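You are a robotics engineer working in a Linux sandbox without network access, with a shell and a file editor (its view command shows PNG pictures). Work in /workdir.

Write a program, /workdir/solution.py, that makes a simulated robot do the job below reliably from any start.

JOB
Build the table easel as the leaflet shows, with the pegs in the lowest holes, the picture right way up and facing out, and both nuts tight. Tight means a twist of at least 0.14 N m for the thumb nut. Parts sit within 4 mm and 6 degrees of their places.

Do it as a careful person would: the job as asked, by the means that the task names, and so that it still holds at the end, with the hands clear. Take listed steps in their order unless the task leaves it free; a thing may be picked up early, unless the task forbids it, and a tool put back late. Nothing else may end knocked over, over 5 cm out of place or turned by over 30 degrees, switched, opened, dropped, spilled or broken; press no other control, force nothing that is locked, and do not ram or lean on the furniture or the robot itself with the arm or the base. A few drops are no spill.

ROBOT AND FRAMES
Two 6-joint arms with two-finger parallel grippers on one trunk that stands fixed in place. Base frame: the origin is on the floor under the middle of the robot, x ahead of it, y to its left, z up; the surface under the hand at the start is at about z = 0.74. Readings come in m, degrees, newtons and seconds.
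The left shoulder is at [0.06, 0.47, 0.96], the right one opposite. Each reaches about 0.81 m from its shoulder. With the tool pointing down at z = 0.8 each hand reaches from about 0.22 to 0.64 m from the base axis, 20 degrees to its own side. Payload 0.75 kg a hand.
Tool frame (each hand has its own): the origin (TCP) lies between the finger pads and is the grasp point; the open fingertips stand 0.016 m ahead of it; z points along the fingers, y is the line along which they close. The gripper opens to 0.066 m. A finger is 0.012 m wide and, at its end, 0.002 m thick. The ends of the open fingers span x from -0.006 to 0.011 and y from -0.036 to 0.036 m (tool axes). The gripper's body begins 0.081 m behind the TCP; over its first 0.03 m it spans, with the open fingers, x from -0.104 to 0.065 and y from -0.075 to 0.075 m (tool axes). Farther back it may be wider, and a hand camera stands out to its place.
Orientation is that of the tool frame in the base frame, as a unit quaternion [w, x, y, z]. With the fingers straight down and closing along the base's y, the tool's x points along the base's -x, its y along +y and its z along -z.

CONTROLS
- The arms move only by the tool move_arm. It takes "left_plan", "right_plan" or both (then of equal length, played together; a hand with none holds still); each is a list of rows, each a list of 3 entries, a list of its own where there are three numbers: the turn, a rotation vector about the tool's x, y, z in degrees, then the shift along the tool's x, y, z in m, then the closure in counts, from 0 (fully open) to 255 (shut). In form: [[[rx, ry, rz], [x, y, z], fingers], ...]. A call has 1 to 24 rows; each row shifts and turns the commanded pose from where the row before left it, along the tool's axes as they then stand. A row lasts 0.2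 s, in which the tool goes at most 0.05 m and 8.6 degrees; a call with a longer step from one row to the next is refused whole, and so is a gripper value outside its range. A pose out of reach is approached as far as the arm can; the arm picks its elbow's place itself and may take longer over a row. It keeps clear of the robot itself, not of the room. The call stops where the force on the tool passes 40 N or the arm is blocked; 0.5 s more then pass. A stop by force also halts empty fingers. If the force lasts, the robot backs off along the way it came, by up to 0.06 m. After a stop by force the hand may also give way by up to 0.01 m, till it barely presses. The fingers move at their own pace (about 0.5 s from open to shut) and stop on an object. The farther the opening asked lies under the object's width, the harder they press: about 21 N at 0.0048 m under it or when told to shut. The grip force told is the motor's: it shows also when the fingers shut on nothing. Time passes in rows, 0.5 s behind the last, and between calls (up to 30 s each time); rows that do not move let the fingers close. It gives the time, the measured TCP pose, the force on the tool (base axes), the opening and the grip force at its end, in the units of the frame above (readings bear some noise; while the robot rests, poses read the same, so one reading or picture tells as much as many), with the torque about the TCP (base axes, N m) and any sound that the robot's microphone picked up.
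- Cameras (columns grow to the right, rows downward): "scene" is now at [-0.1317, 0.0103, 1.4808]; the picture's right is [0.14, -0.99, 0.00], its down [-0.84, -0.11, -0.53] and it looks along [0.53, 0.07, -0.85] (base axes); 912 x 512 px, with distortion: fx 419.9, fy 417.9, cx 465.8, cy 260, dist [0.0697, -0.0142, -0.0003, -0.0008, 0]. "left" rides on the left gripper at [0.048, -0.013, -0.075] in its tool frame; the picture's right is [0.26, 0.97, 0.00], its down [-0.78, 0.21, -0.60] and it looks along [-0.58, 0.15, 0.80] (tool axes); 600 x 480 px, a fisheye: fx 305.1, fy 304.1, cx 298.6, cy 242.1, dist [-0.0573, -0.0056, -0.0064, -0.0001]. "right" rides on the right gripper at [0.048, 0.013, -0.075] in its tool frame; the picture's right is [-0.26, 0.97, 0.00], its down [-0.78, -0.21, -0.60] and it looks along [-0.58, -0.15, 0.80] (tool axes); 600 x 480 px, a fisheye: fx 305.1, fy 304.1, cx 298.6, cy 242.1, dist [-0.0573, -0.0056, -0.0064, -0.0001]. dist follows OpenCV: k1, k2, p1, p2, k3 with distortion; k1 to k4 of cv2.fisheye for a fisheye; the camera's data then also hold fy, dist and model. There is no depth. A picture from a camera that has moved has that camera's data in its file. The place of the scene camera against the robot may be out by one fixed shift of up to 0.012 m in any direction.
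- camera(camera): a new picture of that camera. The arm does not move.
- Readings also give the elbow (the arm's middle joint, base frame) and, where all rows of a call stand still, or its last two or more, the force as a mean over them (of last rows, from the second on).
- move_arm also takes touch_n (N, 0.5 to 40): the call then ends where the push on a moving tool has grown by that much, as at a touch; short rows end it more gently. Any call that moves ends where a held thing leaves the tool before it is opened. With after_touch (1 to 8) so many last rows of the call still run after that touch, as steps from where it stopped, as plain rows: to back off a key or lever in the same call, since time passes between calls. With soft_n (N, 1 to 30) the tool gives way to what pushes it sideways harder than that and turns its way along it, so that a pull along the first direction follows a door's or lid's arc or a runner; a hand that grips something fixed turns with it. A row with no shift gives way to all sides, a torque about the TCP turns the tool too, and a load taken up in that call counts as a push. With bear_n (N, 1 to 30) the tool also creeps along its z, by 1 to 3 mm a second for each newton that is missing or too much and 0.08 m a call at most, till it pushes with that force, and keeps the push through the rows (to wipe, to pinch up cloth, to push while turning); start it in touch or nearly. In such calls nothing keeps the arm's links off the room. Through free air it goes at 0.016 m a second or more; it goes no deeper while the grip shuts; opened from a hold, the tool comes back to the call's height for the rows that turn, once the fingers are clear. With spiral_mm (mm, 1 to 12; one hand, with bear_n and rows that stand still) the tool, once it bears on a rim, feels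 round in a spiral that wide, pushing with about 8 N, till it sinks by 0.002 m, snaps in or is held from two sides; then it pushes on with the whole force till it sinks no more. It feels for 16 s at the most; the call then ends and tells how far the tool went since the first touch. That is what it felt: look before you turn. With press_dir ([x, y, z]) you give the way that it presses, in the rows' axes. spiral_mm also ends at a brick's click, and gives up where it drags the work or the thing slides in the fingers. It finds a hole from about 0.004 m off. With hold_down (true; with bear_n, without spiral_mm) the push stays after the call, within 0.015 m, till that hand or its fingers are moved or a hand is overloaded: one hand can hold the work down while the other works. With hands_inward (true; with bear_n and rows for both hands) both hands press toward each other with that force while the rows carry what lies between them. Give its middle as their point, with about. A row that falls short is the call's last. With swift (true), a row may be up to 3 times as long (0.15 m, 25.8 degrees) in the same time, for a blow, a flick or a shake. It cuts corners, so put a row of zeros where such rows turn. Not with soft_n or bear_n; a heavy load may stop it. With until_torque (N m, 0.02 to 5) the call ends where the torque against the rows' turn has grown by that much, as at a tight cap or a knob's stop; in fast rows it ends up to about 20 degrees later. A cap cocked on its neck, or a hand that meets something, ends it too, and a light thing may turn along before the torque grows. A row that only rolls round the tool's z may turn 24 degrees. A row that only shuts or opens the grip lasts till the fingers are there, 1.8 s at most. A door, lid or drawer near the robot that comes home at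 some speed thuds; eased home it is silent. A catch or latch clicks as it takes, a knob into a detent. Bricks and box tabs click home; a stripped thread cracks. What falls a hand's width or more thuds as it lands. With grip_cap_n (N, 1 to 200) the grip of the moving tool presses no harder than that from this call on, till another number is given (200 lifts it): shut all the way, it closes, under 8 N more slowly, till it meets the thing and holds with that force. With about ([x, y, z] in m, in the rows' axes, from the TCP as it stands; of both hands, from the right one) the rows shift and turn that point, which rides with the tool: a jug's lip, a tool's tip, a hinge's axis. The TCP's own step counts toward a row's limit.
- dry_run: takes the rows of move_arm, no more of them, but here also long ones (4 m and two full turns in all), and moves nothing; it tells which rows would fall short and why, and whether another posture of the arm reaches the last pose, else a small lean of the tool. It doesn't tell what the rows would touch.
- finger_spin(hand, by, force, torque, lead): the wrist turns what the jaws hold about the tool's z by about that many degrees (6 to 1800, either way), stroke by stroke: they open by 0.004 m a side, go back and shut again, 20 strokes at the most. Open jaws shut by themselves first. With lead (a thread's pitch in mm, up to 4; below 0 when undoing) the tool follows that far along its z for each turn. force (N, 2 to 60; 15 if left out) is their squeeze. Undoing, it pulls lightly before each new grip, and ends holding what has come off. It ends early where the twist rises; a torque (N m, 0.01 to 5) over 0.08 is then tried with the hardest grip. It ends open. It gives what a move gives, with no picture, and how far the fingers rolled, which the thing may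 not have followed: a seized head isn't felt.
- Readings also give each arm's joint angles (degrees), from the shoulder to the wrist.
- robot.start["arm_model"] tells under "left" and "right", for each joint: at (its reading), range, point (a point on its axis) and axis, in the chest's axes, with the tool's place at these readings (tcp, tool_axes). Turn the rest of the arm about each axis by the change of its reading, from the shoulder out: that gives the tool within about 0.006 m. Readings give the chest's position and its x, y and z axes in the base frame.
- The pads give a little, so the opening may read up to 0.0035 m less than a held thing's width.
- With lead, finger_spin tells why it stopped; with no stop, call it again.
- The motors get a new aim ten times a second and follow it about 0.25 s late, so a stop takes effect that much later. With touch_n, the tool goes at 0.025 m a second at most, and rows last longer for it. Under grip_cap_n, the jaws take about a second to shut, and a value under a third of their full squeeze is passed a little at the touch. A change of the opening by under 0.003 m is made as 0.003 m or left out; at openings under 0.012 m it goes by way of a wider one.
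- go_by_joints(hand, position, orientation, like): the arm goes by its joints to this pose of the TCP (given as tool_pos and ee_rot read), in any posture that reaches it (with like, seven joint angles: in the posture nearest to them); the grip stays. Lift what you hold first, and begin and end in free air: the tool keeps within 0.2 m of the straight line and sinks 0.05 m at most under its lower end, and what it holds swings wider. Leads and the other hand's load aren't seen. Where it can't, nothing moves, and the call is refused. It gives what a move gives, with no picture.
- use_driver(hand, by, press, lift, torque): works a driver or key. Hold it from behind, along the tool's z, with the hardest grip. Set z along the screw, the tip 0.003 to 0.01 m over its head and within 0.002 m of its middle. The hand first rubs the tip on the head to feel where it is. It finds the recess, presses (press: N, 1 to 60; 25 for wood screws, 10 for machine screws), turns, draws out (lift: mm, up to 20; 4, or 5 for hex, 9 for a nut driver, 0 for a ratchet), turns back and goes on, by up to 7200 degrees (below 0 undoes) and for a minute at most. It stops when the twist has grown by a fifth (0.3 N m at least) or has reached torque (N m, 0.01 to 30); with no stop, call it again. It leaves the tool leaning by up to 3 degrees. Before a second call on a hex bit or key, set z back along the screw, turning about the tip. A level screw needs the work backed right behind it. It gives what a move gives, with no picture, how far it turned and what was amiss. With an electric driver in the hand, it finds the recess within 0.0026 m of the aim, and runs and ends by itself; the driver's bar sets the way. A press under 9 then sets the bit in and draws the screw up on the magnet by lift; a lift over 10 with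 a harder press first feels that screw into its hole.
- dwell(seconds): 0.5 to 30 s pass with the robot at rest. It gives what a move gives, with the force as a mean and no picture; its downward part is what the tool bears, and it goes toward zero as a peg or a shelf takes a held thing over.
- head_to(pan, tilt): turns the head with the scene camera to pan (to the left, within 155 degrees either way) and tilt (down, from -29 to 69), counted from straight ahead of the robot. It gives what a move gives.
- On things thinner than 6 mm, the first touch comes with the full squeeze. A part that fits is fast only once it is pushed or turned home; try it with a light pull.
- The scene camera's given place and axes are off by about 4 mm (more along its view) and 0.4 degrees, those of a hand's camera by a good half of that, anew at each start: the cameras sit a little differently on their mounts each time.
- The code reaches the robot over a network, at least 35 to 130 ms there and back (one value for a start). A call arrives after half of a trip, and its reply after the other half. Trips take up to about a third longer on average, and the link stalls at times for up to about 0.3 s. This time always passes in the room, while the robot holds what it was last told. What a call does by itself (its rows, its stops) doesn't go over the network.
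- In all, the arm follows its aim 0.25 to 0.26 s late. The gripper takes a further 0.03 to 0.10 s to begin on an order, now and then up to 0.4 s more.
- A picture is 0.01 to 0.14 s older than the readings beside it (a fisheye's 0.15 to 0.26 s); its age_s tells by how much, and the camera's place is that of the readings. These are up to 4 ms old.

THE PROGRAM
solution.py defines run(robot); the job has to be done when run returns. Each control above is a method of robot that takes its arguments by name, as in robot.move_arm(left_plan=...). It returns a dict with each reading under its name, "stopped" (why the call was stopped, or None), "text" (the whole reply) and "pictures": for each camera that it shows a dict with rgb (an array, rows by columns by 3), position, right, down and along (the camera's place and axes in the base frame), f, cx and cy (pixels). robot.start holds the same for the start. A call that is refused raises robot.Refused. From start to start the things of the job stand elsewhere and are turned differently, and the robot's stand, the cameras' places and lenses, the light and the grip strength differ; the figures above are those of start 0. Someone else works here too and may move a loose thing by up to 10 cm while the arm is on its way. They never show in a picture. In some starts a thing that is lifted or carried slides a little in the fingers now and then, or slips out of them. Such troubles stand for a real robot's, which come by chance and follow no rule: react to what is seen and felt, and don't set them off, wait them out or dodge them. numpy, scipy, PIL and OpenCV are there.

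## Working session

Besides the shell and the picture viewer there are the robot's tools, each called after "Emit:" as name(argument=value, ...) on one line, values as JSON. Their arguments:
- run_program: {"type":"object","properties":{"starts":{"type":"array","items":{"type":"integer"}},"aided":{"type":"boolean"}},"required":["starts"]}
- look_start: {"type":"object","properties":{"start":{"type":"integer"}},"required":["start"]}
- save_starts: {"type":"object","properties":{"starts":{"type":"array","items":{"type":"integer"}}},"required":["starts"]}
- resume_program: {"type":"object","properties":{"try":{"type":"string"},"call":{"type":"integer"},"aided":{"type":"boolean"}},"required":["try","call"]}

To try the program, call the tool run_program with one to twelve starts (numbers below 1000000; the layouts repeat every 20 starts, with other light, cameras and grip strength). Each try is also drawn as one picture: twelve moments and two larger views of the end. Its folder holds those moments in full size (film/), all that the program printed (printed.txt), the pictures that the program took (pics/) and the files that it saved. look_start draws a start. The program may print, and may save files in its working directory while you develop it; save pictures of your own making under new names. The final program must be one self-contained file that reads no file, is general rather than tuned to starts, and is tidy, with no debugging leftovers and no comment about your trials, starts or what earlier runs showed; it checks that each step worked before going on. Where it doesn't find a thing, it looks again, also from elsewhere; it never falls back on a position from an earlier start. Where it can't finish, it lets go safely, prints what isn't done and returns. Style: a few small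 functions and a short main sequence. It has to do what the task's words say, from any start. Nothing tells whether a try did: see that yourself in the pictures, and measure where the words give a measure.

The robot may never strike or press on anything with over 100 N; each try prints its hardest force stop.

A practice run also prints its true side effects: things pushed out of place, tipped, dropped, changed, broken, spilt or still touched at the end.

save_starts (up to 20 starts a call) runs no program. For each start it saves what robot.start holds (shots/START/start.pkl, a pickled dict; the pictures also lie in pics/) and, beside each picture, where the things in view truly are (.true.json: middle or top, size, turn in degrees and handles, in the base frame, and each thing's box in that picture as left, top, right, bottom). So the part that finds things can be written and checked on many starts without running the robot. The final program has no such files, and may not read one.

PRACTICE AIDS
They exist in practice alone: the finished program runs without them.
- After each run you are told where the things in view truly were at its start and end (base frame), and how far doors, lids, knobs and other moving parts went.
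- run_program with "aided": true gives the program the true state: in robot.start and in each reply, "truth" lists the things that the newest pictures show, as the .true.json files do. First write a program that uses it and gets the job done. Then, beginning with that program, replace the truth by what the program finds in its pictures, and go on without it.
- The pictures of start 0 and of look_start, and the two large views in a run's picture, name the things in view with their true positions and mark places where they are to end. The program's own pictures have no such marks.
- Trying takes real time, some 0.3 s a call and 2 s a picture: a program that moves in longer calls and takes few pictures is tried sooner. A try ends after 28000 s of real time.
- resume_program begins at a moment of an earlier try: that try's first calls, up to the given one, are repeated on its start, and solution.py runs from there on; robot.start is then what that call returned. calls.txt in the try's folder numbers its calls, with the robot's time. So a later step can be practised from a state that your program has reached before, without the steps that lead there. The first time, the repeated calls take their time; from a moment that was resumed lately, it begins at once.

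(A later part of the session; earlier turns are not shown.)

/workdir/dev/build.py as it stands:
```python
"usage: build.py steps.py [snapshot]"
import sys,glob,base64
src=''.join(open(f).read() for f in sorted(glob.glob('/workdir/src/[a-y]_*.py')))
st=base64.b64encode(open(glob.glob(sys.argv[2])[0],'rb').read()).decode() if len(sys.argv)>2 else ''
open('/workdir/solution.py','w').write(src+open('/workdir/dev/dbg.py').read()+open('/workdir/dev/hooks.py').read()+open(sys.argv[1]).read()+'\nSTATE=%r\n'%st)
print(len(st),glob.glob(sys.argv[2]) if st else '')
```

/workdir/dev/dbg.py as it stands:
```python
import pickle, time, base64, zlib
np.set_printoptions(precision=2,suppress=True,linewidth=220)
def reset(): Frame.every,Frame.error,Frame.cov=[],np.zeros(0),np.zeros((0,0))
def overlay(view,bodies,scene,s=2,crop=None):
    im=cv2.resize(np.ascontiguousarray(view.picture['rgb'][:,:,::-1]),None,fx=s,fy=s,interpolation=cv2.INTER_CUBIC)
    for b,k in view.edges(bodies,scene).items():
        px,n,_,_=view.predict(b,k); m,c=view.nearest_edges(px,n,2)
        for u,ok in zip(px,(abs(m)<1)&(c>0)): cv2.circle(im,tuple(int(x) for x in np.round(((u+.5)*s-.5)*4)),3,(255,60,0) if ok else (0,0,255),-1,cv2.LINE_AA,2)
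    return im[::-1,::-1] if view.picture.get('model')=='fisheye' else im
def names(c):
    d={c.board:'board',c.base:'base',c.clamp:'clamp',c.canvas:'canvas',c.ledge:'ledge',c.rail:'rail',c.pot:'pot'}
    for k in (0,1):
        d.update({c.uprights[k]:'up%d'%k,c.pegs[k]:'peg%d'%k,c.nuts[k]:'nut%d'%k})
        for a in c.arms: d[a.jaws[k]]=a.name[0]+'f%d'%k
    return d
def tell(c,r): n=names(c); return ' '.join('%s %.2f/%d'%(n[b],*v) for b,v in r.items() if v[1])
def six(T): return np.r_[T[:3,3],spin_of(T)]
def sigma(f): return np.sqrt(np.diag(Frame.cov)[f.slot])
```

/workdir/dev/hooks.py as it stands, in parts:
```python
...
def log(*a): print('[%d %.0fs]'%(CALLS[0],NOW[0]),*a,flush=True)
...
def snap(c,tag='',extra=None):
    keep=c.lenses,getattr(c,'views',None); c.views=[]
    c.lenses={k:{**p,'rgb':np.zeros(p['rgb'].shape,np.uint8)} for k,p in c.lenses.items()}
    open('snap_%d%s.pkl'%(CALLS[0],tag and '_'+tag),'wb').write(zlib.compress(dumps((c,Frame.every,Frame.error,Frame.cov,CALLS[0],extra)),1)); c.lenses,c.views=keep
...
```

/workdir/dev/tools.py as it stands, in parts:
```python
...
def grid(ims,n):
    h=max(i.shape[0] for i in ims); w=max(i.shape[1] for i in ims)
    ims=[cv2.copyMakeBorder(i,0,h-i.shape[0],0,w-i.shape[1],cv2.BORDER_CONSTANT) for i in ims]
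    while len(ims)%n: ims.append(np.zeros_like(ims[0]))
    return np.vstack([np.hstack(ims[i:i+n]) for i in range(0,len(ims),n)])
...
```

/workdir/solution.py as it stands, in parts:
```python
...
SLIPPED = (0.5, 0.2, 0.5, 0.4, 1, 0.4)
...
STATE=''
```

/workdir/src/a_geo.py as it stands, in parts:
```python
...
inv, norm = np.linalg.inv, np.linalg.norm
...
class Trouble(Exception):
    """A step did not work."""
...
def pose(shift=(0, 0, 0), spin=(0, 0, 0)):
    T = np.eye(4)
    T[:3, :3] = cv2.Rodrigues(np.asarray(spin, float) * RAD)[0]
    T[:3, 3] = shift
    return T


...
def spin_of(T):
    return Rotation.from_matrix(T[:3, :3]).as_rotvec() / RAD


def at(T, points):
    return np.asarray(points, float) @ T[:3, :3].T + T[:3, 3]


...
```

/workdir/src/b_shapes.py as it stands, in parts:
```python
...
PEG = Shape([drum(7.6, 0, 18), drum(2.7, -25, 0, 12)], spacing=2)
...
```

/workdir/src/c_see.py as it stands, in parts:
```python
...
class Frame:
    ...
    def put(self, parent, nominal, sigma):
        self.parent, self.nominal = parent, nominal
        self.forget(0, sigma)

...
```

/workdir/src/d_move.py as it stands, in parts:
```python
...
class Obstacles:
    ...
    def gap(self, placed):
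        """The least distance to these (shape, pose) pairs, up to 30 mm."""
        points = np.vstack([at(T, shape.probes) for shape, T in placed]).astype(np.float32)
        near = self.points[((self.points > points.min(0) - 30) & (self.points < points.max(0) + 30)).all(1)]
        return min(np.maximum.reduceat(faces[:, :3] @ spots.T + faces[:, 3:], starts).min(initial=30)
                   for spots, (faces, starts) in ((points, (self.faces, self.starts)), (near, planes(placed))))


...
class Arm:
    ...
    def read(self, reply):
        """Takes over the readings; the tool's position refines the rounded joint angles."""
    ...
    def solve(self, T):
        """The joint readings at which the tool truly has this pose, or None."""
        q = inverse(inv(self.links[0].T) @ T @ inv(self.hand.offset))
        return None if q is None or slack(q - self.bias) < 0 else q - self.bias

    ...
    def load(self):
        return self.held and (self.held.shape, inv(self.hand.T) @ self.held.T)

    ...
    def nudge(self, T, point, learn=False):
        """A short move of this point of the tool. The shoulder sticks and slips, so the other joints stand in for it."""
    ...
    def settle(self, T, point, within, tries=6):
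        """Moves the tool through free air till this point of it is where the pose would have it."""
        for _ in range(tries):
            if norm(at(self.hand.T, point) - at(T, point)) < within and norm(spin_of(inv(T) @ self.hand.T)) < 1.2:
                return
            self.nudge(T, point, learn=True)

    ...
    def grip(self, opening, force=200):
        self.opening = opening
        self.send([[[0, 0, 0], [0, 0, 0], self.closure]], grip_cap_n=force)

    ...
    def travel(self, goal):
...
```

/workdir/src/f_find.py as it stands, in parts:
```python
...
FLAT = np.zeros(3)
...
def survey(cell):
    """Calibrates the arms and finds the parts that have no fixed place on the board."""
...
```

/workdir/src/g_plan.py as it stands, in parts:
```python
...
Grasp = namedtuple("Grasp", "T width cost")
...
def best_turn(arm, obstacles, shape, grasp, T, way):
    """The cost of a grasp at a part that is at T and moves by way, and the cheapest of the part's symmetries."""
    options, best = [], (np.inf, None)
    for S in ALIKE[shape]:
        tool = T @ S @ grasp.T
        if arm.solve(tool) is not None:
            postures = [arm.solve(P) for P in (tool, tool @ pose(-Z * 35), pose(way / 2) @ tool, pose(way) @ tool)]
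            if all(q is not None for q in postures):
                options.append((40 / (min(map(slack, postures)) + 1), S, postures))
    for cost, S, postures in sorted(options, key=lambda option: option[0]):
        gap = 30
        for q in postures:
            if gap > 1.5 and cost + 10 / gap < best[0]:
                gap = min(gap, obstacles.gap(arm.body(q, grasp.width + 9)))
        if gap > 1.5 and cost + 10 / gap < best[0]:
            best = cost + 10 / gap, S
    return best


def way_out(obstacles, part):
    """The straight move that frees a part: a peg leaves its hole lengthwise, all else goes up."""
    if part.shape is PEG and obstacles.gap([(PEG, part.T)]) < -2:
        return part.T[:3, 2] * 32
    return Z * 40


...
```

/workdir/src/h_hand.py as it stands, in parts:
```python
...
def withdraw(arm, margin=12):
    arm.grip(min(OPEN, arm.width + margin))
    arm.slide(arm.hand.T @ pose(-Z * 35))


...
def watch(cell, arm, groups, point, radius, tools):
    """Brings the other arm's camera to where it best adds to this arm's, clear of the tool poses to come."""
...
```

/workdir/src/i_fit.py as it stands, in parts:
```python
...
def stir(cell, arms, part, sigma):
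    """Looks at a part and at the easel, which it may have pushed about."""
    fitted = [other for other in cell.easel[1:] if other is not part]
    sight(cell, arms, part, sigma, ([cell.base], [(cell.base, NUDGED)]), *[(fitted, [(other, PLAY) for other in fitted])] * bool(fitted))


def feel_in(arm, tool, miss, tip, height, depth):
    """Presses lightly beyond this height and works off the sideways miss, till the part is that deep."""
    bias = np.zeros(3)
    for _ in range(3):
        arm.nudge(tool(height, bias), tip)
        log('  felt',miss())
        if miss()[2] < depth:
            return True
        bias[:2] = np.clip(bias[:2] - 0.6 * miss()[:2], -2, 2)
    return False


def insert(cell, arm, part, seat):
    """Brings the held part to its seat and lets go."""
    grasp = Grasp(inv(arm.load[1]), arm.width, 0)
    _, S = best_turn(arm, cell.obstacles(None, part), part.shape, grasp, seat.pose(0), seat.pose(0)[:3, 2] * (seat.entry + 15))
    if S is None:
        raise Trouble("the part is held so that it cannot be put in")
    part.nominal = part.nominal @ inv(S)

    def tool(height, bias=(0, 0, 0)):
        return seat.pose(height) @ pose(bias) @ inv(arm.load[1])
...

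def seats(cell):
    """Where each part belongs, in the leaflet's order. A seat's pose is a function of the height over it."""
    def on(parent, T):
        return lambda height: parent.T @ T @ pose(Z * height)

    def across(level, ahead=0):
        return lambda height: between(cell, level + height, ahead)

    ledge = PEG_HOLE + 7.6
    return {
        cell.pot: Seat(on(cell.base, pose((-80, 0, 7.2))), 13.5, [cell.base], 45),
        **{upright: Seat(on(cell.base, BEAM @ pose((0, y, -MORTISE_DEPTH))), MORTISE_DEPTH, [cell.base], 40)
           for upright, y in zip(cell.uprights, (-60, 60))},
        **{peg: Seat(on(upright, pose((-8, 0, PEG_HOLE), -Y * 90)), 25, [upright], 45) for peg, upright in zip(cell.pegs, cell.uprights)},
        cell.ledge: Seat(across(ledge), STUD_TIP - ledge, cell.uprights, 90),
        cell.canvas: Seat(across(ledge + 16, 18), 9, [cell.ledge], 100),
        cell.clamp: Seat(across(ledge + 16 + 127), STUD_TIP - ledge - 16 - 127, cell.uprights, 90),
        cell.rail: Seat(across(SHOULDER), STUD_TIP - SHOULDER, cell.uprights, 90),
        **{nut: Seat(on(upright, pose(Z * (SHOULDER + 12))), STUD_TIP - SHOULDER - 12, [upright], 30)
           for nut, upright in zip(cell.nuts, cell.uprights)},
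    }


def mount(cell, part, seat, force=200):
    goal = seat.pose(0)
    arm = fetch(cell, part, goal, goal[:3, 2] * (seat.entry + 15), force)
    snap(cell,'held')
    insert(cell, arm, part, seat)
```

```bash
cd /workdir; cat dev/tools.py | head -50; ls runs/016_start5/*.jpg | tr '\n' ' '; python - <<'E'
import cv2,numpy as np,glob
fs=sorted(glob.glob('/workdir/runs/016_start5/pics/*_right.png'))
ims=[cv2.imread(f)[::-1,::-1] for f in fs]
cv2.imwrite('/workdir/v/a.png',np.hstack([cv2.resize(ims[k],None,fx=1.5,fy=1.5,interpolation=cv2.INTER_CUBIC) for k in (1,2)]))
print(fs)
E
```

```text
import numpy as np, cv2, json, glob, pickle, sys
sys.path.insert(0,'/workdir/dev')
def loadpic(f):
    d=json.load(open(f.replace('.png','.json'))); d['rgb']=cv2.imread(f)[:,:,::-1].copy(); return d
def proj(p,X):
    X=np.asarray(X,float); d=np.array(p['dist'])
    if p['model']=='fisheye':
        r=np.hypot(X[...,0],X[...,1])+1e-12; t=np.arctan2(r,X[...,2])
        s=t*(1+d[0]*t**2+d[1]*t**4+d[2]*t**6+d[3]*t**8)/r
        u,v=X[...,0]*s,X[...,1]*s
    else:
        x,y=X[...,0]/X[...,2],X[...,1]/X[...,2]; r2=x*x+y*y; k=1+d[0]*r2+d[1]*r2**2+d[4]*r2**3
        u=x*k+2*d[2]*x*y+d[3]*(r2+2*x*x); v=y*k+d[2]*(r2+2*y*y)+2*d[3]*x*y
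    return np.stack([p['f']*u+p['cx'],p['fy']*v+p['cy']],-1)
def view(p,target,half,size=700,up=(0,0,1)):
    "pinhole view toward a world point"
    C=np.array([p['right'],p['down'],p['along']]).T
    z=np.array(target)-p['position']; D=np.linalg.norm(z); z/=D
    x=np.cross(z,up); x/=np.linalg.norm(x); y=np.cross(z,x)
    a=np.linspace(-half/D,half/D,size); U,V=np.meshgrid(a,a)
    W=U[...,None]*x+V[...,None]*y+z
    m=proj(p,W@C).astype(np.float32)
    return cv2.remap(p['rgb'][:,:,::-1],m[...,0],m[...,1],cv2.INTER_CUBIC)
def grid(ims,n):
    h=max(i.shape[0] for i in ims); w=max(i.shape[1] for i in ims)
    ims=[cv2.copyMakeBorder(i,0,h-i.shape[0],0,w-i.shape[1],cv2.BORDER_CONSTANT) for i in ims]
    while len(ims)%n: ims.append(np.zeros_like(ims[0]))
    return np.vstack([np.hstack(ims[i:i+n]) for i in range(0,len(ims),n)])
def ortho(p,z,x0,x1,y0,y1,s=3,C=None,org=(0,0)):
    "top view, x up, y left; mm"
    if C is None:
        C=np.eye(4); C[:3,:3]=np.array([p['right'],p['down'],p['along']]).T; C[:3,3]=np.array(p['position'])*1000
    xs=np.arange(x1,x0,-1/s); ys=np.arange(y1,y0,-1/s); Yy,Xx=np.meshgrid(ys,xs)
    W=np.stack([Xx+org[0],Yy+org[1],np.full_like(Xx,z)],-1)
    m=proj(p,(W-C[:3,3])@C[:3,:3]).astype(np.float32)
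    im=cv2.remap(np.ascontiguousarray(p['rgb'][:,:,::-1]),m[...,0],m[...,1],cv2.INTER_CUBIC)
    for x in range(int(np.ceil(x0/20))*20,x1,20):
        v=int((x1-x)*s); cv2.line(im,(0,v),(8,v),(255,0,0),1); cv2.putText(im,str(x),(10,v+4),0,0.4,(255,0,0),1)
        for y in range(int(np.ceil(y0/20))*20,y1,20): cv2.circle(im,(int((y1-y)*s),v),1,(255,0,0),-1)
    for y in range(int(np.ceil(y0/20))*20,y1,20):
        u=int((y1-y)*s); cv2.line(im,(u,0),(u,8),(255,0,0),1); cv2.putText(im,str(y),(u-12,20),0,0.35,(255,0,0),1)
    return im
def scat(x,y,t,w=300,h=220):
    im=np.full((h,w,3),255,np.uint8); x=np.array(x,float); y=np.array(y,float)
    u=(x-x.min())/(np.ptp(x)+1e-9)*(w-50)+40; v=h-20-(y-y.min())/(np.ptp(y)+1e-9)*(h-45)
    for a,b in zip(u,v): cv2.circle(im,(int(a),int(b)),2,(200,0,0),-1)
    P=lambda s,p: cv2.putText(im,s,p,0,0.38,(0,0,0),1)
    P(t,(60,12)); P('%.1f'%y.max(),(0,28)); P('%.1f'%y.min(),(0,h-20)); P('%.1f'%x.min(),(35,h-4)); P('%.1f'%x.max(),(w-40,h-4))
    cv2.rectangle(im,(0,0),(w-1,h-1),(180,180,180)); return im
runs/016_start5/look_0282.jpg runs/016_start5/look_0289.jpg runs/016_start5/look_0295.jpg runs/016_start5/look_0302.jpg runs/016_start5/look_0309.jpg runs/016_start5/look_0316.jpg runs/016_start5/look_0322.jpg runs/016_start5/look_0333.jpg runs/016_start5/look_0342.jpg runs/016_start5/look_0350.jpg runs/016_start5/look_0355.jpg runs/016_start5/look_0360.jpg runs/016_start5/look_0365.jpg runs/016_start5/look_0370.jpg ['/workdir/runs/016_start5/pics/319_right.png', '/workdir/runs/016_start5/pics/326_right.png', '/workdir/runs/016_start5/pics/332_right.png', '/workdir/runs/016_start5/pics/339_right.png', '/workdir/runs/016_start5/pics/346_right.png', '/workdir/runs/016_start5/pics/354_right.png', '/workdir/runs/016_start5/pics/360_right.png',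 '/workdir/runs/016_start5/pics/371_right.png', '/workdir/runs/016_start5/pics/380_right.png', '/workdir/runs/016_start5/pics/389_right.png', '/workdir/runs/016_start5/pics/394_right.png', '/workdir/runs/016_start5/pics/399_right.png', '/workdir/runs/016_start5/pics/404_right.png', '/workdir/runs/016_start5/pics/409_right.png']
```

View /workdir/v/a.png

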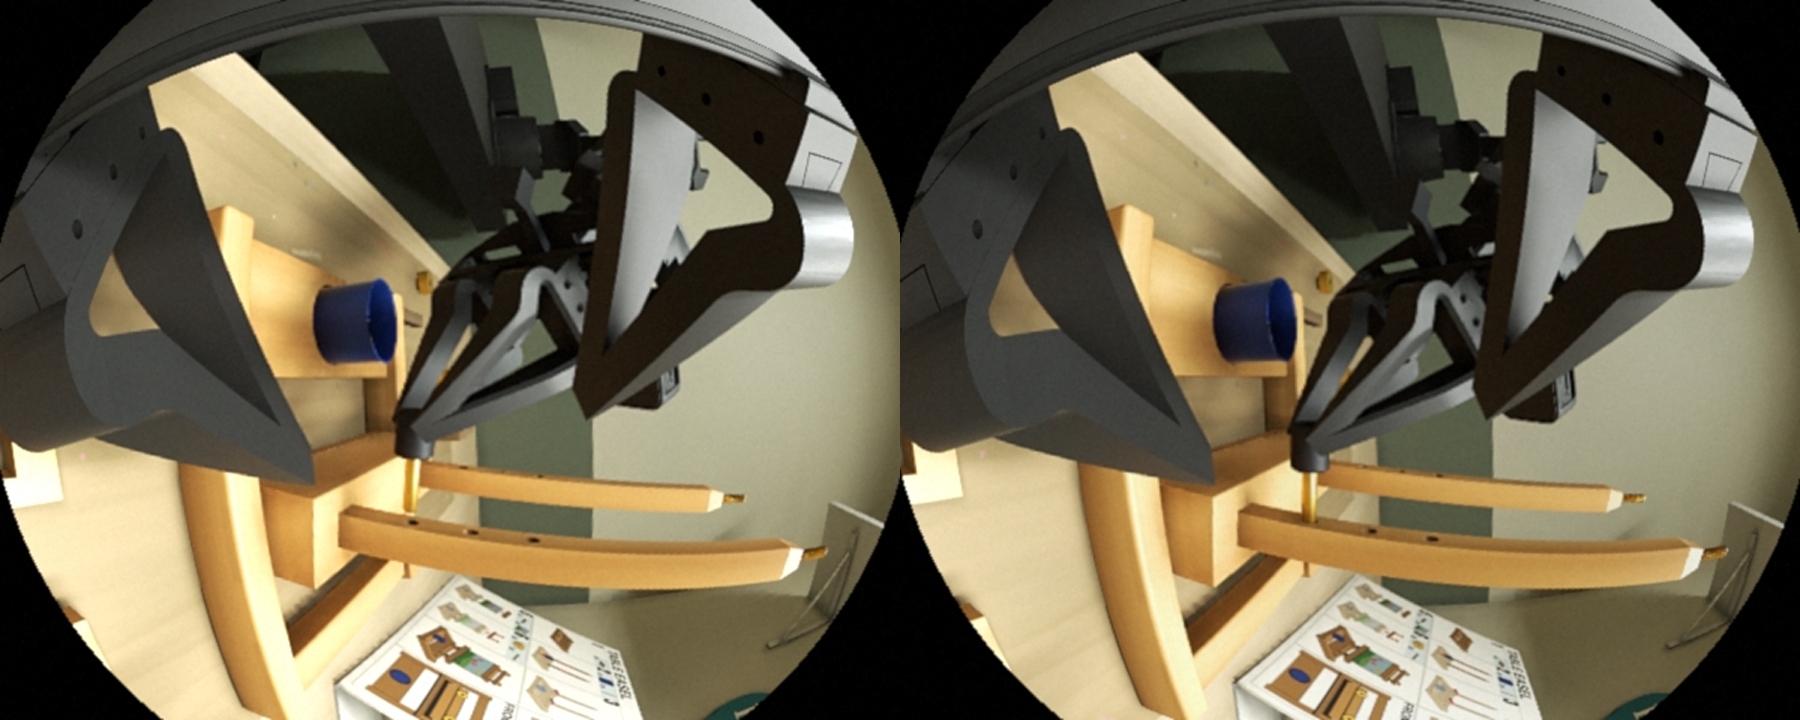

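```bash
cd /workdir; python - <<'E'
import cv2,numpy as np,glob,sys
sys.path.insert(0,'dev')
from tools import grid
fs=sorted(glob.glob('/workdir/runs/016_start5/pics/*_right.png'))
ims=[cv2.imread(f)[::-1,::-1] for f in fs]
cv2.imwrite('/workdir/v/a.png',grid([cv2.resize(im[275:375,245:305],None,fx=7,fy=7,interpolation=cv2.INTER_CUBIC) for im in ims[:8]],4))
E
```

```text
(no output)
```

View /workdir/v/a.png

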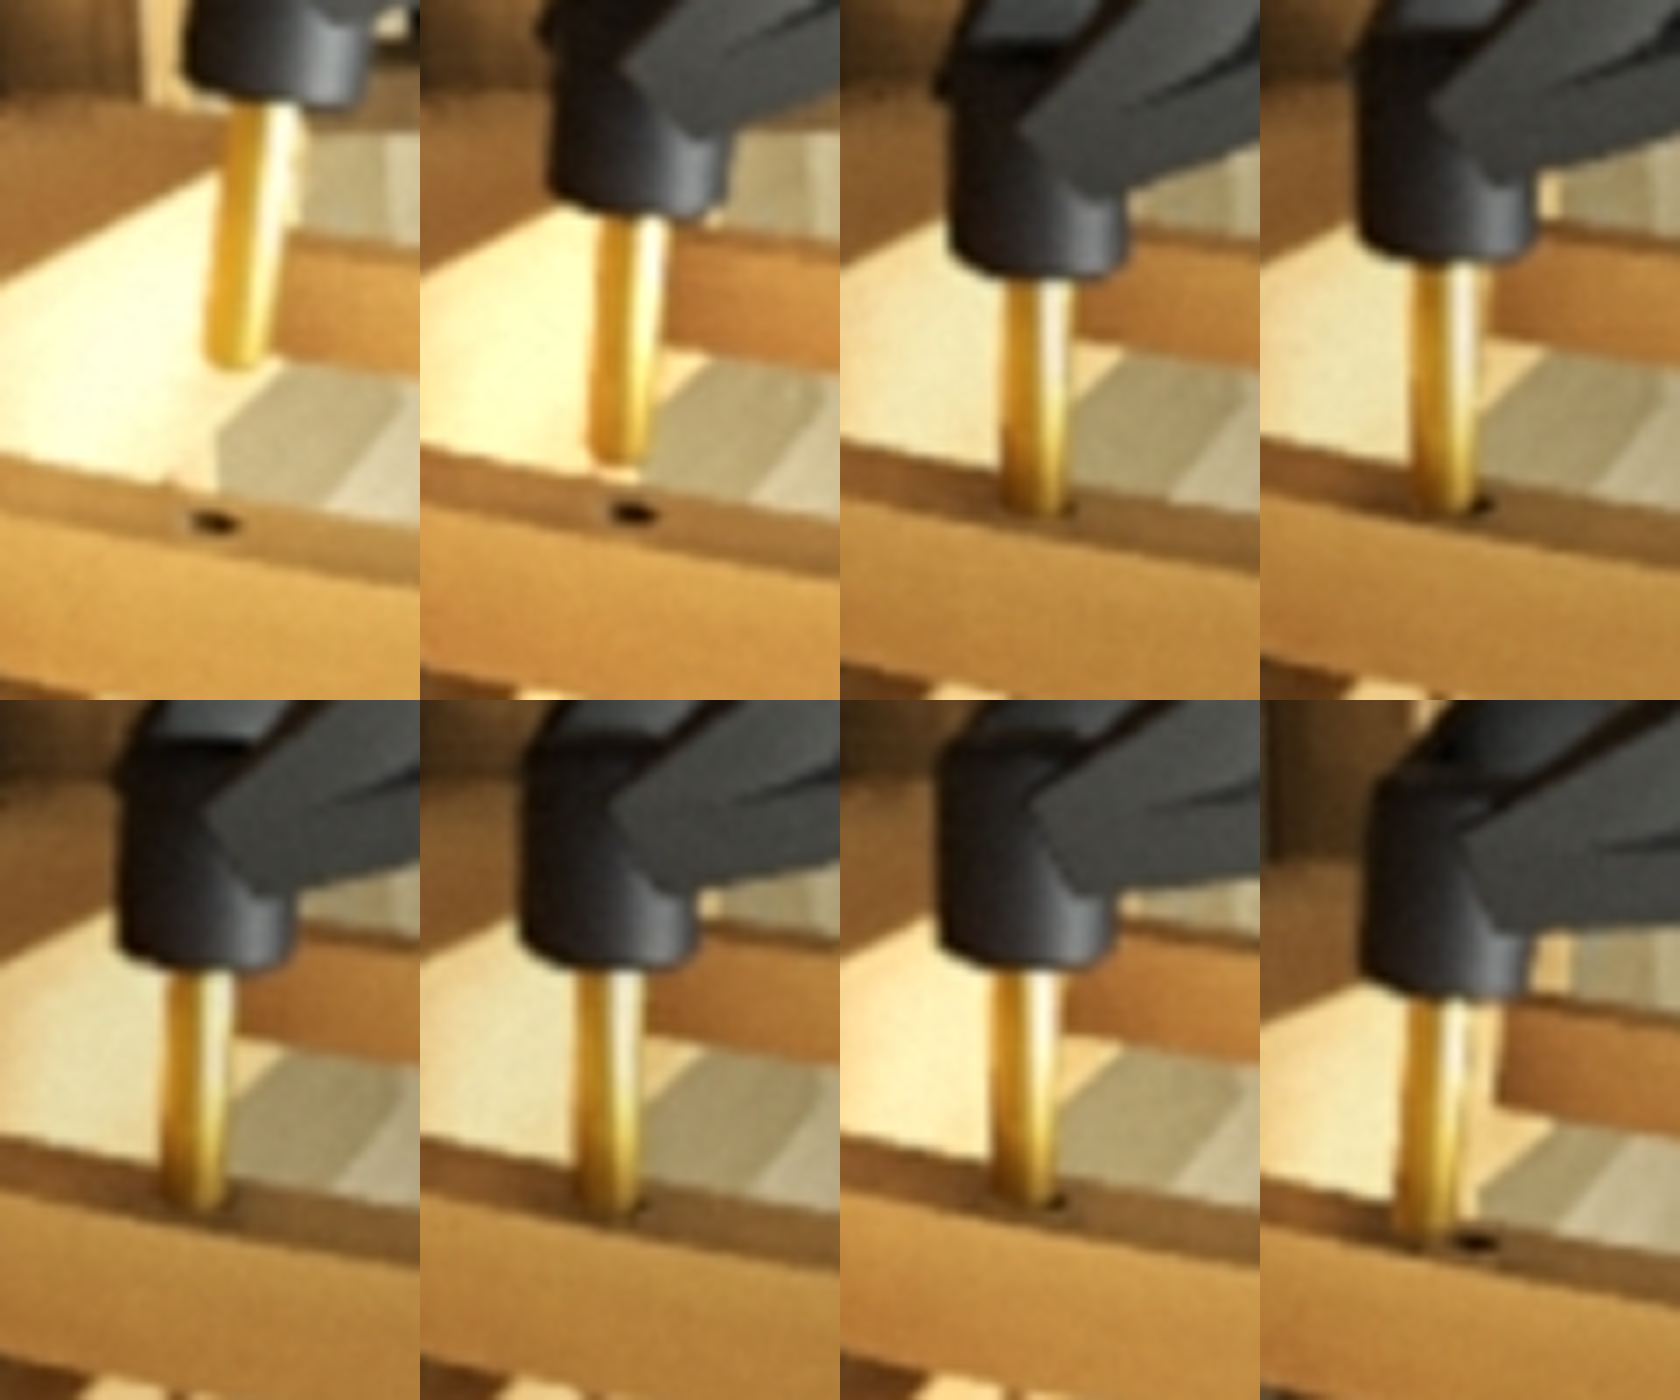

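```bash
cd /workdir; python - <<'E'
p='src/i_fit.py'; s=open(p).read()
a=s.index('def feel_in('); b=s.index('def seats(')
s=s[:a]+'''class Fitting:
    """A held part on the way to its seat. The part may pivot in the fingers; the hand keeps its attitude."""

    def __init__(self, cell, arm, part, seat):
        self.cell, self.arm, self.part, self.seat = cell, arm, part, seat
        grasp, goal = Grasp(inv(arm.load[1]), arm.width, 0), seat.pose(0)
        _, S = best_turn(arm, cell.obstacles(None, part), part.shape, grasp, goal, goal[:3, 2] * (seat.entry + 15))
        if S is None:
            raise Trouble("a part is held so that it cannot be put in")
        part.nominal = part.nominal @ inv(S)
        self.attitude, self.tip = inv(arm.load[1]), Z * part.shape.corners[:, 2].min()

    @property
    def height(self):
        return (inv(self.seat.pose(0)) @ self.part.T)[2, 3]

    def miss(self, point):
        """How far this point of the part lies beside its way."""
        return (at(inv(self.seat.pose(self.height)) @ self.part.T, point) - point) * (1, 1, 0)

    def tool(self, height, point, bias=FLAT):
        """The tool's pose at which this point of the part is on its way, at that height."""
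        T = self.seat.pose(height) @ self.attitude
        return pose(at(self.seat.pose(height), point + bias) - at(T @ self.arm.load[1], point)) @ T

    def move(self, height, point, bias=FLAT):
        self.arm.nudge(self.tool(height, point, bias), at(self.arm.load[1], point))

    def look(self):
        stir(self.cell, self.cell.arms, self.part, SLIPPED)
        log('   seen %.1f'%self.height,self.miss(self.tip)[:2],spin_of(inv(self.seat.pose(0))@self.part.T),'base',six(inv(self.cell.board.T)@self.cell.base.T)[[0,1,5]])

    def line_up(self, height, within):
        """Hovers before the seat, with the part turned straight if there is room for that."""
        arm, old, self.attitude = self.arm, self.attitude, inv(self.arm.load[1])
        obstacles = self.cell.obstacles(arm, self.part)
        postures = [arm.solve(self.tool(h, self.tip)) for h in (height, 0)]
        if any(q is None or obstacles.gap(arm.body(q, arm.width)[:3]) < 5 for q in postures):
            self.attitude = old
        arm.settle(self.tool(height, self.tip), at(arm.load[1], self.tip), within)

    def approach(self):
        arm, seat = self.arm, self.seat
        arm.travel(arm.solve(self.tool(seat.entry + 15, self.tip)))
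        watch(self.cell, arm, ([self.part], seat.partners), seat.pose(seat.entry)[:3, 3], seat.radius,
              [self.tool(h, self.tip) @ pose(-Z * back) for h in (seat.entry, seat.entry / 2, 0) for back in (0, 35)])
        self.look()
        self.line_up(seat.entry + 5, 2)
        self.look()

    def enter(self):
        """Sets the part against the opening till it goes in."""
        entry = self.seat.entry
        for _ in range(12):
            self.line_up(entry + 2.5, 1)
            bias = FLAT
            for _ in range(4):
                log('   at %.1f'%self.height,self.miss(self.tip)[:2])
                self.move(min(self.height, entry) - 5, self.tip, bias)
                log('   fk %.1f'%self.height,self.miss(self.tip)[:2])
                bias = np.clip(bias - 0.5 * self.miss(self.tip), -2, 2)
                self.look()
                if self.height < entry - 3.5:
                    return
                if norm(self.miss(self.tip)) > 1.8:
                    break
            self.move(entry + 3, self.tip)
        raise Trouble("a part does not go in")

    def push_home(self):
        """Slides the part on, in long steps while it runs and short ones while it binds."""
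        step, stalls, bias = 6, 0, FLAT
        while self.height > 1 + stalls / 2:
            before, clasp = self.height, at(inv(self.part.T) @ self.arm.clasp.T, FLAT)
            self.move(max(before - step, -3), clasp, bias)
            log('   fk %.1f'%self.height,self.miss(clasp)[:2])
            bias = np.clip(0.7 * bias - 0.5 * self.miss(clasp), -2, 2)
            self.look()
            runs = before - self.height > 0.5 * min(step, before)
            step, stalls = (min(2 * step, 45), 0) if runs else (6, stalls + 1)
            if stalls > 5:
                raise Trouble("a part binds")

    def release(self):
        snap(self.cell,'in')
        T, self.arm.held = self.part.T, None
        self.part.put(self.cell.base, inv(self.cell.base.T) @ T, 0.3)
        withdraw(self.arm, 9)
        stir(self.cell, self.cell.arms, self.part, 1)
        log('final %.1f'%self.height,self.miss(self.tip),spin_of(inv(self.seat.pose(0))@self.part.T),'base',six(inv(self.cell.board.T)@self.cell.base.T))


'''+s[b:]
s=s.replace("    insert(cell, arm, part, seat)\n","""    fitting = Fitting(cell, arm, part, seat)
    fitting.approach()
    if part.shape is PEG:
        arm.grip(0, 5)
    fitting.enter()
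    fitting.push_home()
    fitting.release()
""")
open(p,'w').write(s)
p='src/g_plan.py'; s=open(p).read()
a=s.index("    for cost, S, postures in sorted(options"); b=s.index("def way_out")
s=s[:a]+'''    for cost, S, postures in sorted(options, key=lambda option: option[0]):
        worst = 0
        for q in postures:
            if cost + worst < best[0]:
                body = arm.body(q, grasp.width + 9)
                bulk, jaws = obstacles.gap(body[:3]), obstacles.gap(body[3:])
                worst = max(worst, 50 / bulk + 10 / jaws if min(bulk / 2, jaws) > 1.5 else np.inf)
        if cost + worst < best[0]:
            best = cost + worst, S
    return best


'''+s[b:]
open(p,'w').write(s)
E
cat > dev/s4.py <<'E'
def steps(c):
    if not STATE: survey(c); snap(c,'survey')
    for part,seat in list(seats(c).items())[:LAST]:
        if part.parent is not c.base: mount(c,part,seat,10 if part is c.pot else 200); snap(c,names(c)[part])
LAST=5
E
cd dev; python build.py s4.py '../runs/015_start5/snap_251_up1.pkl'
```

```text
417856 ['../runs/015_start5/snap_251_up1.pkl']
```

Emit:
resume_program(try="015_start5", call=251)

```text
start 5: the program ran to its end; ended at 624 s after 140 calls; force stops 0; side effects: none; picture: runs/017_start5/film.png
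truly, at the start (base frame, m): easel upright middle [0.478, 0.115, 0.769], turned -90.0 degrees; ledge peg middle [0.528, 0.293, 0.777], turned -90.0 degrees; easel upright middle [0.478, 0.165, 0.769], turned -90.0 degrees; ledge peg middle [0.528, 0.237, 0.777], turned -90.0 degrees; canvas ledge middle [0.393, -0.315, 0.761], turned -90.0 degrees; flower canvas middle [0.614, -0.315, 0.812], turned -90.0 degrees; canvas clamp bar middle [0.477, -0.315, 0.762], turned -90.0 degrees; easel head rail middle [0.549, -0.315, 0.764], turned -90.0 degrees; blue dipper pot middle [0.563, 0.367, 0.768], turned 116.0 degrees; thumb nut middle [0.361, 0.212, 0.756], turned 100.0 degrees; thumb nut middle [0.472, 0.294, 0.756], turned -156.0 degrees; easel base middle [0.519, -0.05, 0.776], turned -90.0 degrees; easel work board middle [0.489, -0.05, 0.764], turned -90.0 degrees
truly, at the end (base frame, m): easel upright middle [0.554, -0.112, 0.897], turned -90.0 degrees; ledge peg middle [0.538, 0.008, 0.83], turned -68.0 degrees; easel upright middle [0.554, 0.009, 0.897], turned 90.0 degrees; ledge peg middle [0.538, -0.112, 0.83], turned -84.0 degrees; canvas ledge middle [0.393, -0.315, 0.761], turned -90.0 degrees; flower canvas middle [0.614, -0.315, 0.812], turned -90.0 degrees; canvas clamp bar middle [0.477, -0.315, 0.762], turned -90.0 degrees; easel head rail middle [0.549, -0.315, 0.764], turned -90.0 degrees; blue dipper pot middle [0.443, -0.053, 0.779], turned 99.0 degrees; thumb nut middle [0.361, 0.212, 0.756], turned 100.0 degrees; thumb nut middle [0.472, 0.294, 0.756], turned -156.0 degrees; easel base middle [0.522, -0.052, 0.776], turned -90.0 degrees; easel work board middle [0.489, -0.05, 0.764], turned -90.0 degrees; easel leaflet middle [0.827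, 0.133, 0.873], turned -102.0 degrees; blue tray middle [0.749, -0.235, 0.752], turned -90.0 degrees
3] base [29.96  0.76 -0.02]
[292 498s]    at 27.2 [0.05 0.3 ]
[293 499s]    fk 23.1 [-1.75 -2.68]
[297 501s] look ['l', 'r'] base 0.83 easel 0.88 peg0 0.65
[297 501s]    seen 22.4 [0.04 1.47] [ 4.96 -4.64 -0.17] base [29.97  0.9   0.03]
[297 501s]    at 22.4 [0.04 1.47]
[298 504s]    fk 17.6 [-1.36  0.43]
[302 505s] look ['l', 'r'] base 0.84 easel 0.87 peg0 0.67
[302 505s]    seen 17.6 [0.76 1.67] [ 7.25 -7.54  0.24] base [30.02  0.99  0.02]
[303 508s]    fk 13.3 [-1.37 -0.15]
[307 510s] look ['l', 'r'] base 0.83 easel 0.90 peg0 0.63
[307 510s]    seen 12.7 [0.27 2.19] [ 3.19 -1.86  1.27] base [30.2   0.91 -0.04]
[308 513s]    fk 3.3 [-1.07 -1.7 ]
[312 514s] look ['l', 'r'] base 0.83 easel 0.90 peg0 0.62
[312 514s]    seen 3.3 [0.6  2.23] [ 3.11 -2.26  3.04] base [31.49 -0.09  0.23]
[313 517s]    fk 0.1 [-1.   -0.81]
[317 518s] look ['l', 'r'] base 0.82 easel 0.89 peg0 0.49
[317 518s]    seen 0.9 [0.3  1.36] [ 2.59 -2.12  4.83] base [31.74 -0.2   0.37]
[323 525s] look ['l', 'r'] base 0.86 easel 0.91 peg0 0.72
[323 525s] final 0.6 [0.45 1.39 0.  ] [ 2.29 -3.13  5.02] base [31.69 -0.39  0.2   0.02 -0.02  0.41]
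[323 525s] plan peg1 14.192769696224415 [('left', array([-4.,  0., 10.]), array([-1. ,  0. , -0.3]))]
[332 546s] look ['l'] peg1 0.65
[335 549s] look ['l'] peg1 0.59
[341 556s] look ['l'] peg1 0.59
[354 589s] look ['l', 'r'] base 0.80 easel 0.92 peg1 0.70
[354 589s]    seen 40.0 [ 5.58 10.86] [19.   -4.53  7.51] base [32.3  -1.14  0.32]
[360 595s] look ['l', 'r'] base 0.80 easel 0.90 peg1 0.66
[360 595s]    seen 29.7 [-1.02 -0.18] [-1.36  0.21  0.1 ] base [32.43 -1.29  0.35]
[365 602s]    at 27.6 [-0.82  0.52]
[366 602s]    fk 19.8 [-1.4   0.44]
[370 604s] look ['l', 'r'] base 0.79 easel 0.88 peg1 0.66
[370 604s]    seen 19.1 [-0.9   0.02] [-0.45 -0.78  0.34] base [32.33 -1.64  0.33]
[371 607s]    fk 13.4 [-1.37 -0.12]
[375 608s] look ['l', 'r'] base 0.80 easel 0.88 peg1 0.63
[375 608s]    seen 12.6 [0.58 1.85] [ 2.7  -2.85  0.46] base [32.29 -1.9   0.29]
[376 611s]    fk 1.7 [-0.82 -0.22]
[380 613s] look ['l', 'r'] base 0.78 easel 0.87 peg1 0.62
[380 613s]    seen 1.9 [1.12 1.9 ] [ 4.17 -3.06  0.31] base [32.43 -1.72  0.28]
[381 616s]    fk -0.9 [ 1.34 -1.45]
[385 617s] look ['l', 'r'] base 0.77 easel 0.86 peg1 0.67
[385 617s]    seen 0.8 [2.35 2.22] [ 4.3  -2.9   1.07] base [33.6  -2.01 -0.08]
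[391 624s] look ['l', 'r'] base 0.81 easel 0.88 peg1 0.71
[391 624s] final 1.0 [1.41 2.04 0.  ] [ 3.88 -3.92  0.07] base [33.7  -1.7   0.16  0.02  0.    0.01]
```

```bash
cd /workdir; cat runs/017_start5/printed.txt | cut -c1-200 | head -150
```

```text
[251 0s] plan peg0 18.273296822220217 [('left', array([-3.,  0.,  8.]), array([-0.7,  0. , -0.7]))]
[260 454s] look ['l'] peg0 0.79
[263 457s] look ['l'] peg0 0.73
[271 465s] look ['l'] peg0 0.66
[282 487s] look ['l', 'r'] base 0.86 easel 0.86 peg0 0.62
[282 487s]    seen 40.8 [ 2.58 -1.38] [-0.03  3.16 -0.27] base [30.01  0.65 -0.02]
[290 494s] look ['l', 'r'] base 0.85 easel 0.90 peg0 0.63
[290 494s]    seen 29.8 [-1.52  1.31] [ 1.4   0.43 -0.23] base [29.96  0.76 -0.02]
[292 498s]    at 27.2 [0.05 0.3 ]
[293 499s]    fk 23.1 [-1.75 -2.68]
[297 501s] look ['l', 'r'] base 0.83 easel 0.88 peg0 0.65
[297 501s]    seen 22.4 [0.04 1.47] [ 4.96 -4.64 -0.17] base [29.97  0.9   0.03]
[297 501s]    at 22.4 [0.04 1.47]
[298 504s]    fk 17.6 [-1.36  0.43]
[302 505s] look ['l', 'r'] base 0.84 easel 0.87 peg0 0.67
[302 505s]    seen 17.6 [0.76 1.67] [ 7.25 -7.54  0.24] base [30.02  0.99  0.02]
[303 508s]    fk 13.3 [-1.37 -0.15]
[307 510s] look ['l', 'r'] base 0.83 easel 0.90 peg0 0.63
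[307 510s]    seen 12.7 [0.27 2.19] [ 3.19 -1.86  1.27] base [30.2   0.91 -0.04]
[308 513s]    fk 3.3 [-1.07 -1.7 ]
[312 514s] look ['l', 'r'] base 0.83 easel 0.90 peg0 0.62
[312 514s]    seen 3.3 [0.6  2.23] [ 3.11 -2.26  3.04] base [31.49 -0.09  0.23]
[313 517s]    fk 0.1 [-1.   -0.81]
[317 518s] look ['l', 'r'] base 0.82 easel 0.89 peg0 0.49
[317 518s]    seen 0.9 [0.3  1.36] [ 2.59 -2.12  4.83] base [31.74 -0.2   0.37]
[323 525s] look ['l', 'r'] base 0.86 easel 0.91 peg0 0.72
[323 525s] final 0.6 [0.45 1.39 0.  ] [ 2.29 -3.13  5.02] base [31.69 -0.39  0.2   0.02 -0.02  0.41]
[323 525s] plan peg1 14.192769696224415 [('left', array([-4.,  0., 10.]), array([-1. ,  0. , -0.3]))]
[332 546s] look ['l'] peg1 0.65
[335 549s] look ['l'] peg1 0.59
[341 556s] look ['l'] peg1 0.59
[354 589s] look ['l', 'r'] base 0.80 easel 0.92 peg1 0.70
[354 589s]    seen 40.0 [ 5.58 10.86] [19.   -4.53  7.51] base [32.3  -1.14  0.32]
[360 595s] look ['l', 'r'] base 0.80 easel 0.90 peg1 0.66
[360 595s]    seen 29.7 [-1.02 -0.18] [-1.36  0.21  0.1 ] base [32.43 -1.29  0.35]
[365 602s]    at 27.6 [-0.82  0.52]
[366 602s]    fk 19.8 [-1.4   0.44]
[370 604s] look ['l', 'r'] base 0.79 easel 0.88 peg1 0.66
[370 604s]    seen 19.1 [-0.9   0.02] [-0.45 -0.78  0.34] base [32.33 -1.64  0.33]
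[371 607s]    fk 13.4 [-1.37 -0.12]
[375 608s] look ['l', 'r'] base 0.80 easel 0.88 peg1 0.63
[375 608s]    seen 12.6 [0.58 1.85] [ 2.7  -2.85  0.46] base [32.29 -1.9   0.29]
[376 611s]    fk 1.7 [-0.82 -0.22]
[380 613s] look ['l', 'r'] base 0.78 easel 0.87 peg1 0.62
[380 613s]    seen 1.9 [1.12 1.9 ] [ 4.17 -3.06  0.31] base [32.43 -1.72  0.28]
[381 616s]    fk -0.9 [ 1.34 -1.45]
[385 617s] look ['l', 'r'] base 0.77 easel 0.86 peg1 0.67
[385 617s]    seen 0.8 [2.35 2.22] [ 4.3  -2.9   1.07] base [33.6  -2.01 -0.08]
[391 624s] look ['l', 'r'] base 0.81 easel 0.88 peg1 0.71
[391 624s] final 1.0 [1.41 2.04 0.  ] [ 3.88 -3.92  0.07] base [33.7  -1.7   0.16  0.02  0.    0.01]
```

```bash
cd /workdir/dev; sed -i 's/^LAST=.*/LAST=9/' s4.py; python build.py s4.py '../runs/017_start5/snap_391_peg1.pkl'
```

```text
428240 ['../runs/017_start5/snap_391_peg1.pkl']
```

Emit:
resume_program(try="017_start5", call=391)

```text
start 5: the program ran to its end; ended at 938 s after 233 calls; force stops 0; side effects: none; picture: runs/018_start5/film.png
truly, at the start (base frame, m): easel upright middle [0.478, 0.115, 0.769], turned -90.0 degrees; ledge peg middle [0.528, 0.293, 0.777], turned -90.0 degrees; easel upright middle [0.478, 0.165, 0.769], turned -90.0 degrees; ledge peg middle [0.528, 0.237, 0.777], turned -90.0 degrees; canvas ledge middle [0.393, -0.315, 0.761], turned -90.0 degrees; flower canvas middle [0.614, -0.315, 0.812], turned -90.0 degrees; canvas clamp bar middle [0.477, -0.315, 0.762], turned -90.0 degrees; easel head rail middle [0.549, -0.315, 0.764], turned -90.0 degrees; blue dipper pot middle [0.563, 0.367, 0.768], turned 116.0 degrees; thumb nut middle [0.361, 0.212, 0.756], turned 100.0 degrees; thumb nut middle [0.472, 0.294, 0.756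], turned -156.0 degrees; easel base middle [0.519, -0.05, 0.776], turned -90.0 degrees; easel work board middle [0.489, -0.05, 0.764], turned -90.0 degrees
truly, at the end (base frame, m): easel upright middle [0.554, -0.112, 0.897], turned -90.0 degrees; easel upright middle [0.553, 0.008, 0.898], turned 90.0 degrees; canvas ledge middle [0.536, -0.051, 0.85], turned -90.0 degrees; flower canvas middle [0.54, -0.052, 0.917], turned -89.0 degrees; canvas clamp bar middle [0.557, -0.052, 0.983], turned -89.0 degrees; easel head rail middle [0.549, -0.315, 0.764], turned -90.0 degrees; blue dipper pot middle [0.443, -0.053, 0.779], turned 99.0 degrees; thumb nut middle [0.361, 0.212, 0.756], turned 100.0 degrees; thumb nut middle [0.472, 0.294, 0.756], turned -156.0 degrees; easel base middle [0.522, -0.052, 0.776], turned -90.0 degrees; easel work board middle [0.489, -0.05, 0.764], turned -90.0 degrees; blue tray middle [0.749, -0.235, 0.752], turned -90.0 degrees; easel leaflet middle [0.827, 0.133, 0.873], turned -102.0 degrees
0.36  0.22] base [33.39 -2.5   0.08]
[551 845s]    fk -0.7 [ 0.44 -0.  ]
[555 847s] look ['l', 'r'] base 0.87 easel 0.78 canvas 0.90
[555 847s]    seen -0.0 [0.62 0.58] [ 0.4  -0.25  0.02] base [33.39 -2.51  0.05]
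[561 853s] look ['l', 'r'] base 0.87 easel 0.87 canvas 0.78
[561 853s] final -0.5 [ 0.96  0.08 -0.  ] [0.05 0.51 0.42] base [33.37 -2.55  0.13  0.01  0.02  0.05]
[561 853s] plan clamp 18.388233857601964 [('right', array([ -8., -42.,   5.]), array([ 0. ,  0.9, -0.5]))]
[569 874s] look ['r'] clamp 0.90
[573 878s] look ['r'] clamp 0.93
[580 886s] look ['r'] clamp 0.72
[591 909s] look ['l', 'r'] base 0.80 easel 0.85 clamp 0.89
[591 909s]    seen 75.7 [ 1.13 -2.19] [ 1.73 -1.37 -0.78] base [33.34 -1.31  0.26]
[598 915s] look ['l', 'r'] base 0.82 easel 0.87 clamp 0.86
[598 915s]    seen 56.8 [ 0.1  -0.15] [0.1  0.07 0.09] base [33.25 -1.32  0.16]
[598 915s]    at 56.8 [ 0.1  -0.15]
[599 918s]    fk 46.8 [-0.48 -0.82]
[603 919s] look ['l', 'r'] base 0.85 easel 0.83 clamp 0.88
[603 919s]    seen 44.7 [-0.23 -0.58] [-0.81  0.43  0.6 ] base [33.17 -1.53  0.18]
[604 922s]    fk 34.7 [ 0.3  -0.66]
[608 923s] look ['l', 'r'] base 0.83 easel 0.85 clamp 0.87
[608 923s]    seen 33.2 [-0.7  -0.95] [-0.47  0.38  0.62] base [33.25 -1.57  0.11]
[609 926s]    fk 18.0 [-0.79 -0.87]
[613 928s] look ['l', 'r'] base 0.85 easel 0.84 clamp 0.88
[613 928s]    seen 18.1 [ 0.12 -0.74] [-0.96  0.62  0.32] base [33.24 -1.56  0.05]
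[614 930s]    fk -0.1 [-0.04  0.27]
[618 932s] look ['l', 'r'] base 0.84 easel 0.83 clamp 0.74
[618 932s]    seen -0.4 [ 0.92 -0.61] [-0.49  0.4  -0.33] base [33.22 -1.5   0.05]
[624 938s] look ['l', 'r'] base 0.91 easel 0.86 clamp 0.77
[624 938s] final 0.4 [ 0.09 -0.22  0.  ] [-0.04 -0.17  0.31] base [33.71 -1.35  0.15 -0.01  0.03  0.06]
Traceback (most recent call last):
  File "solution.py", line 1229, in run
    try: steps(c)
         ~~~~~^^^
  File "solution.py", line 1235, in steps
    if part.parent is not c.base: mount(c,part,seat,10 if part is c.pot else 200); snap(c,names(c)[part])
                                  ~~~~~^^^^^^^^^^^^^^^^^^^^^^^^^^^^^^^^^^^^^^^^^^
  File "solution.py", line 1146, in mount
    arm = fetch(cell, part, goal, goal[:3, 2] * (seat.entry + 15), force)
  File "solution.py", line 978, in fetch
    _, legs, meeting_place = plan(cell, part, goal, way)
                             ~~~~^^^^^^^^^^^^^^^^^^^^^^^
  File "solution.py", line 929, in plan
    raise Trouble("no grasp serves")
<run_path>.Trouble: no grasp serves
```

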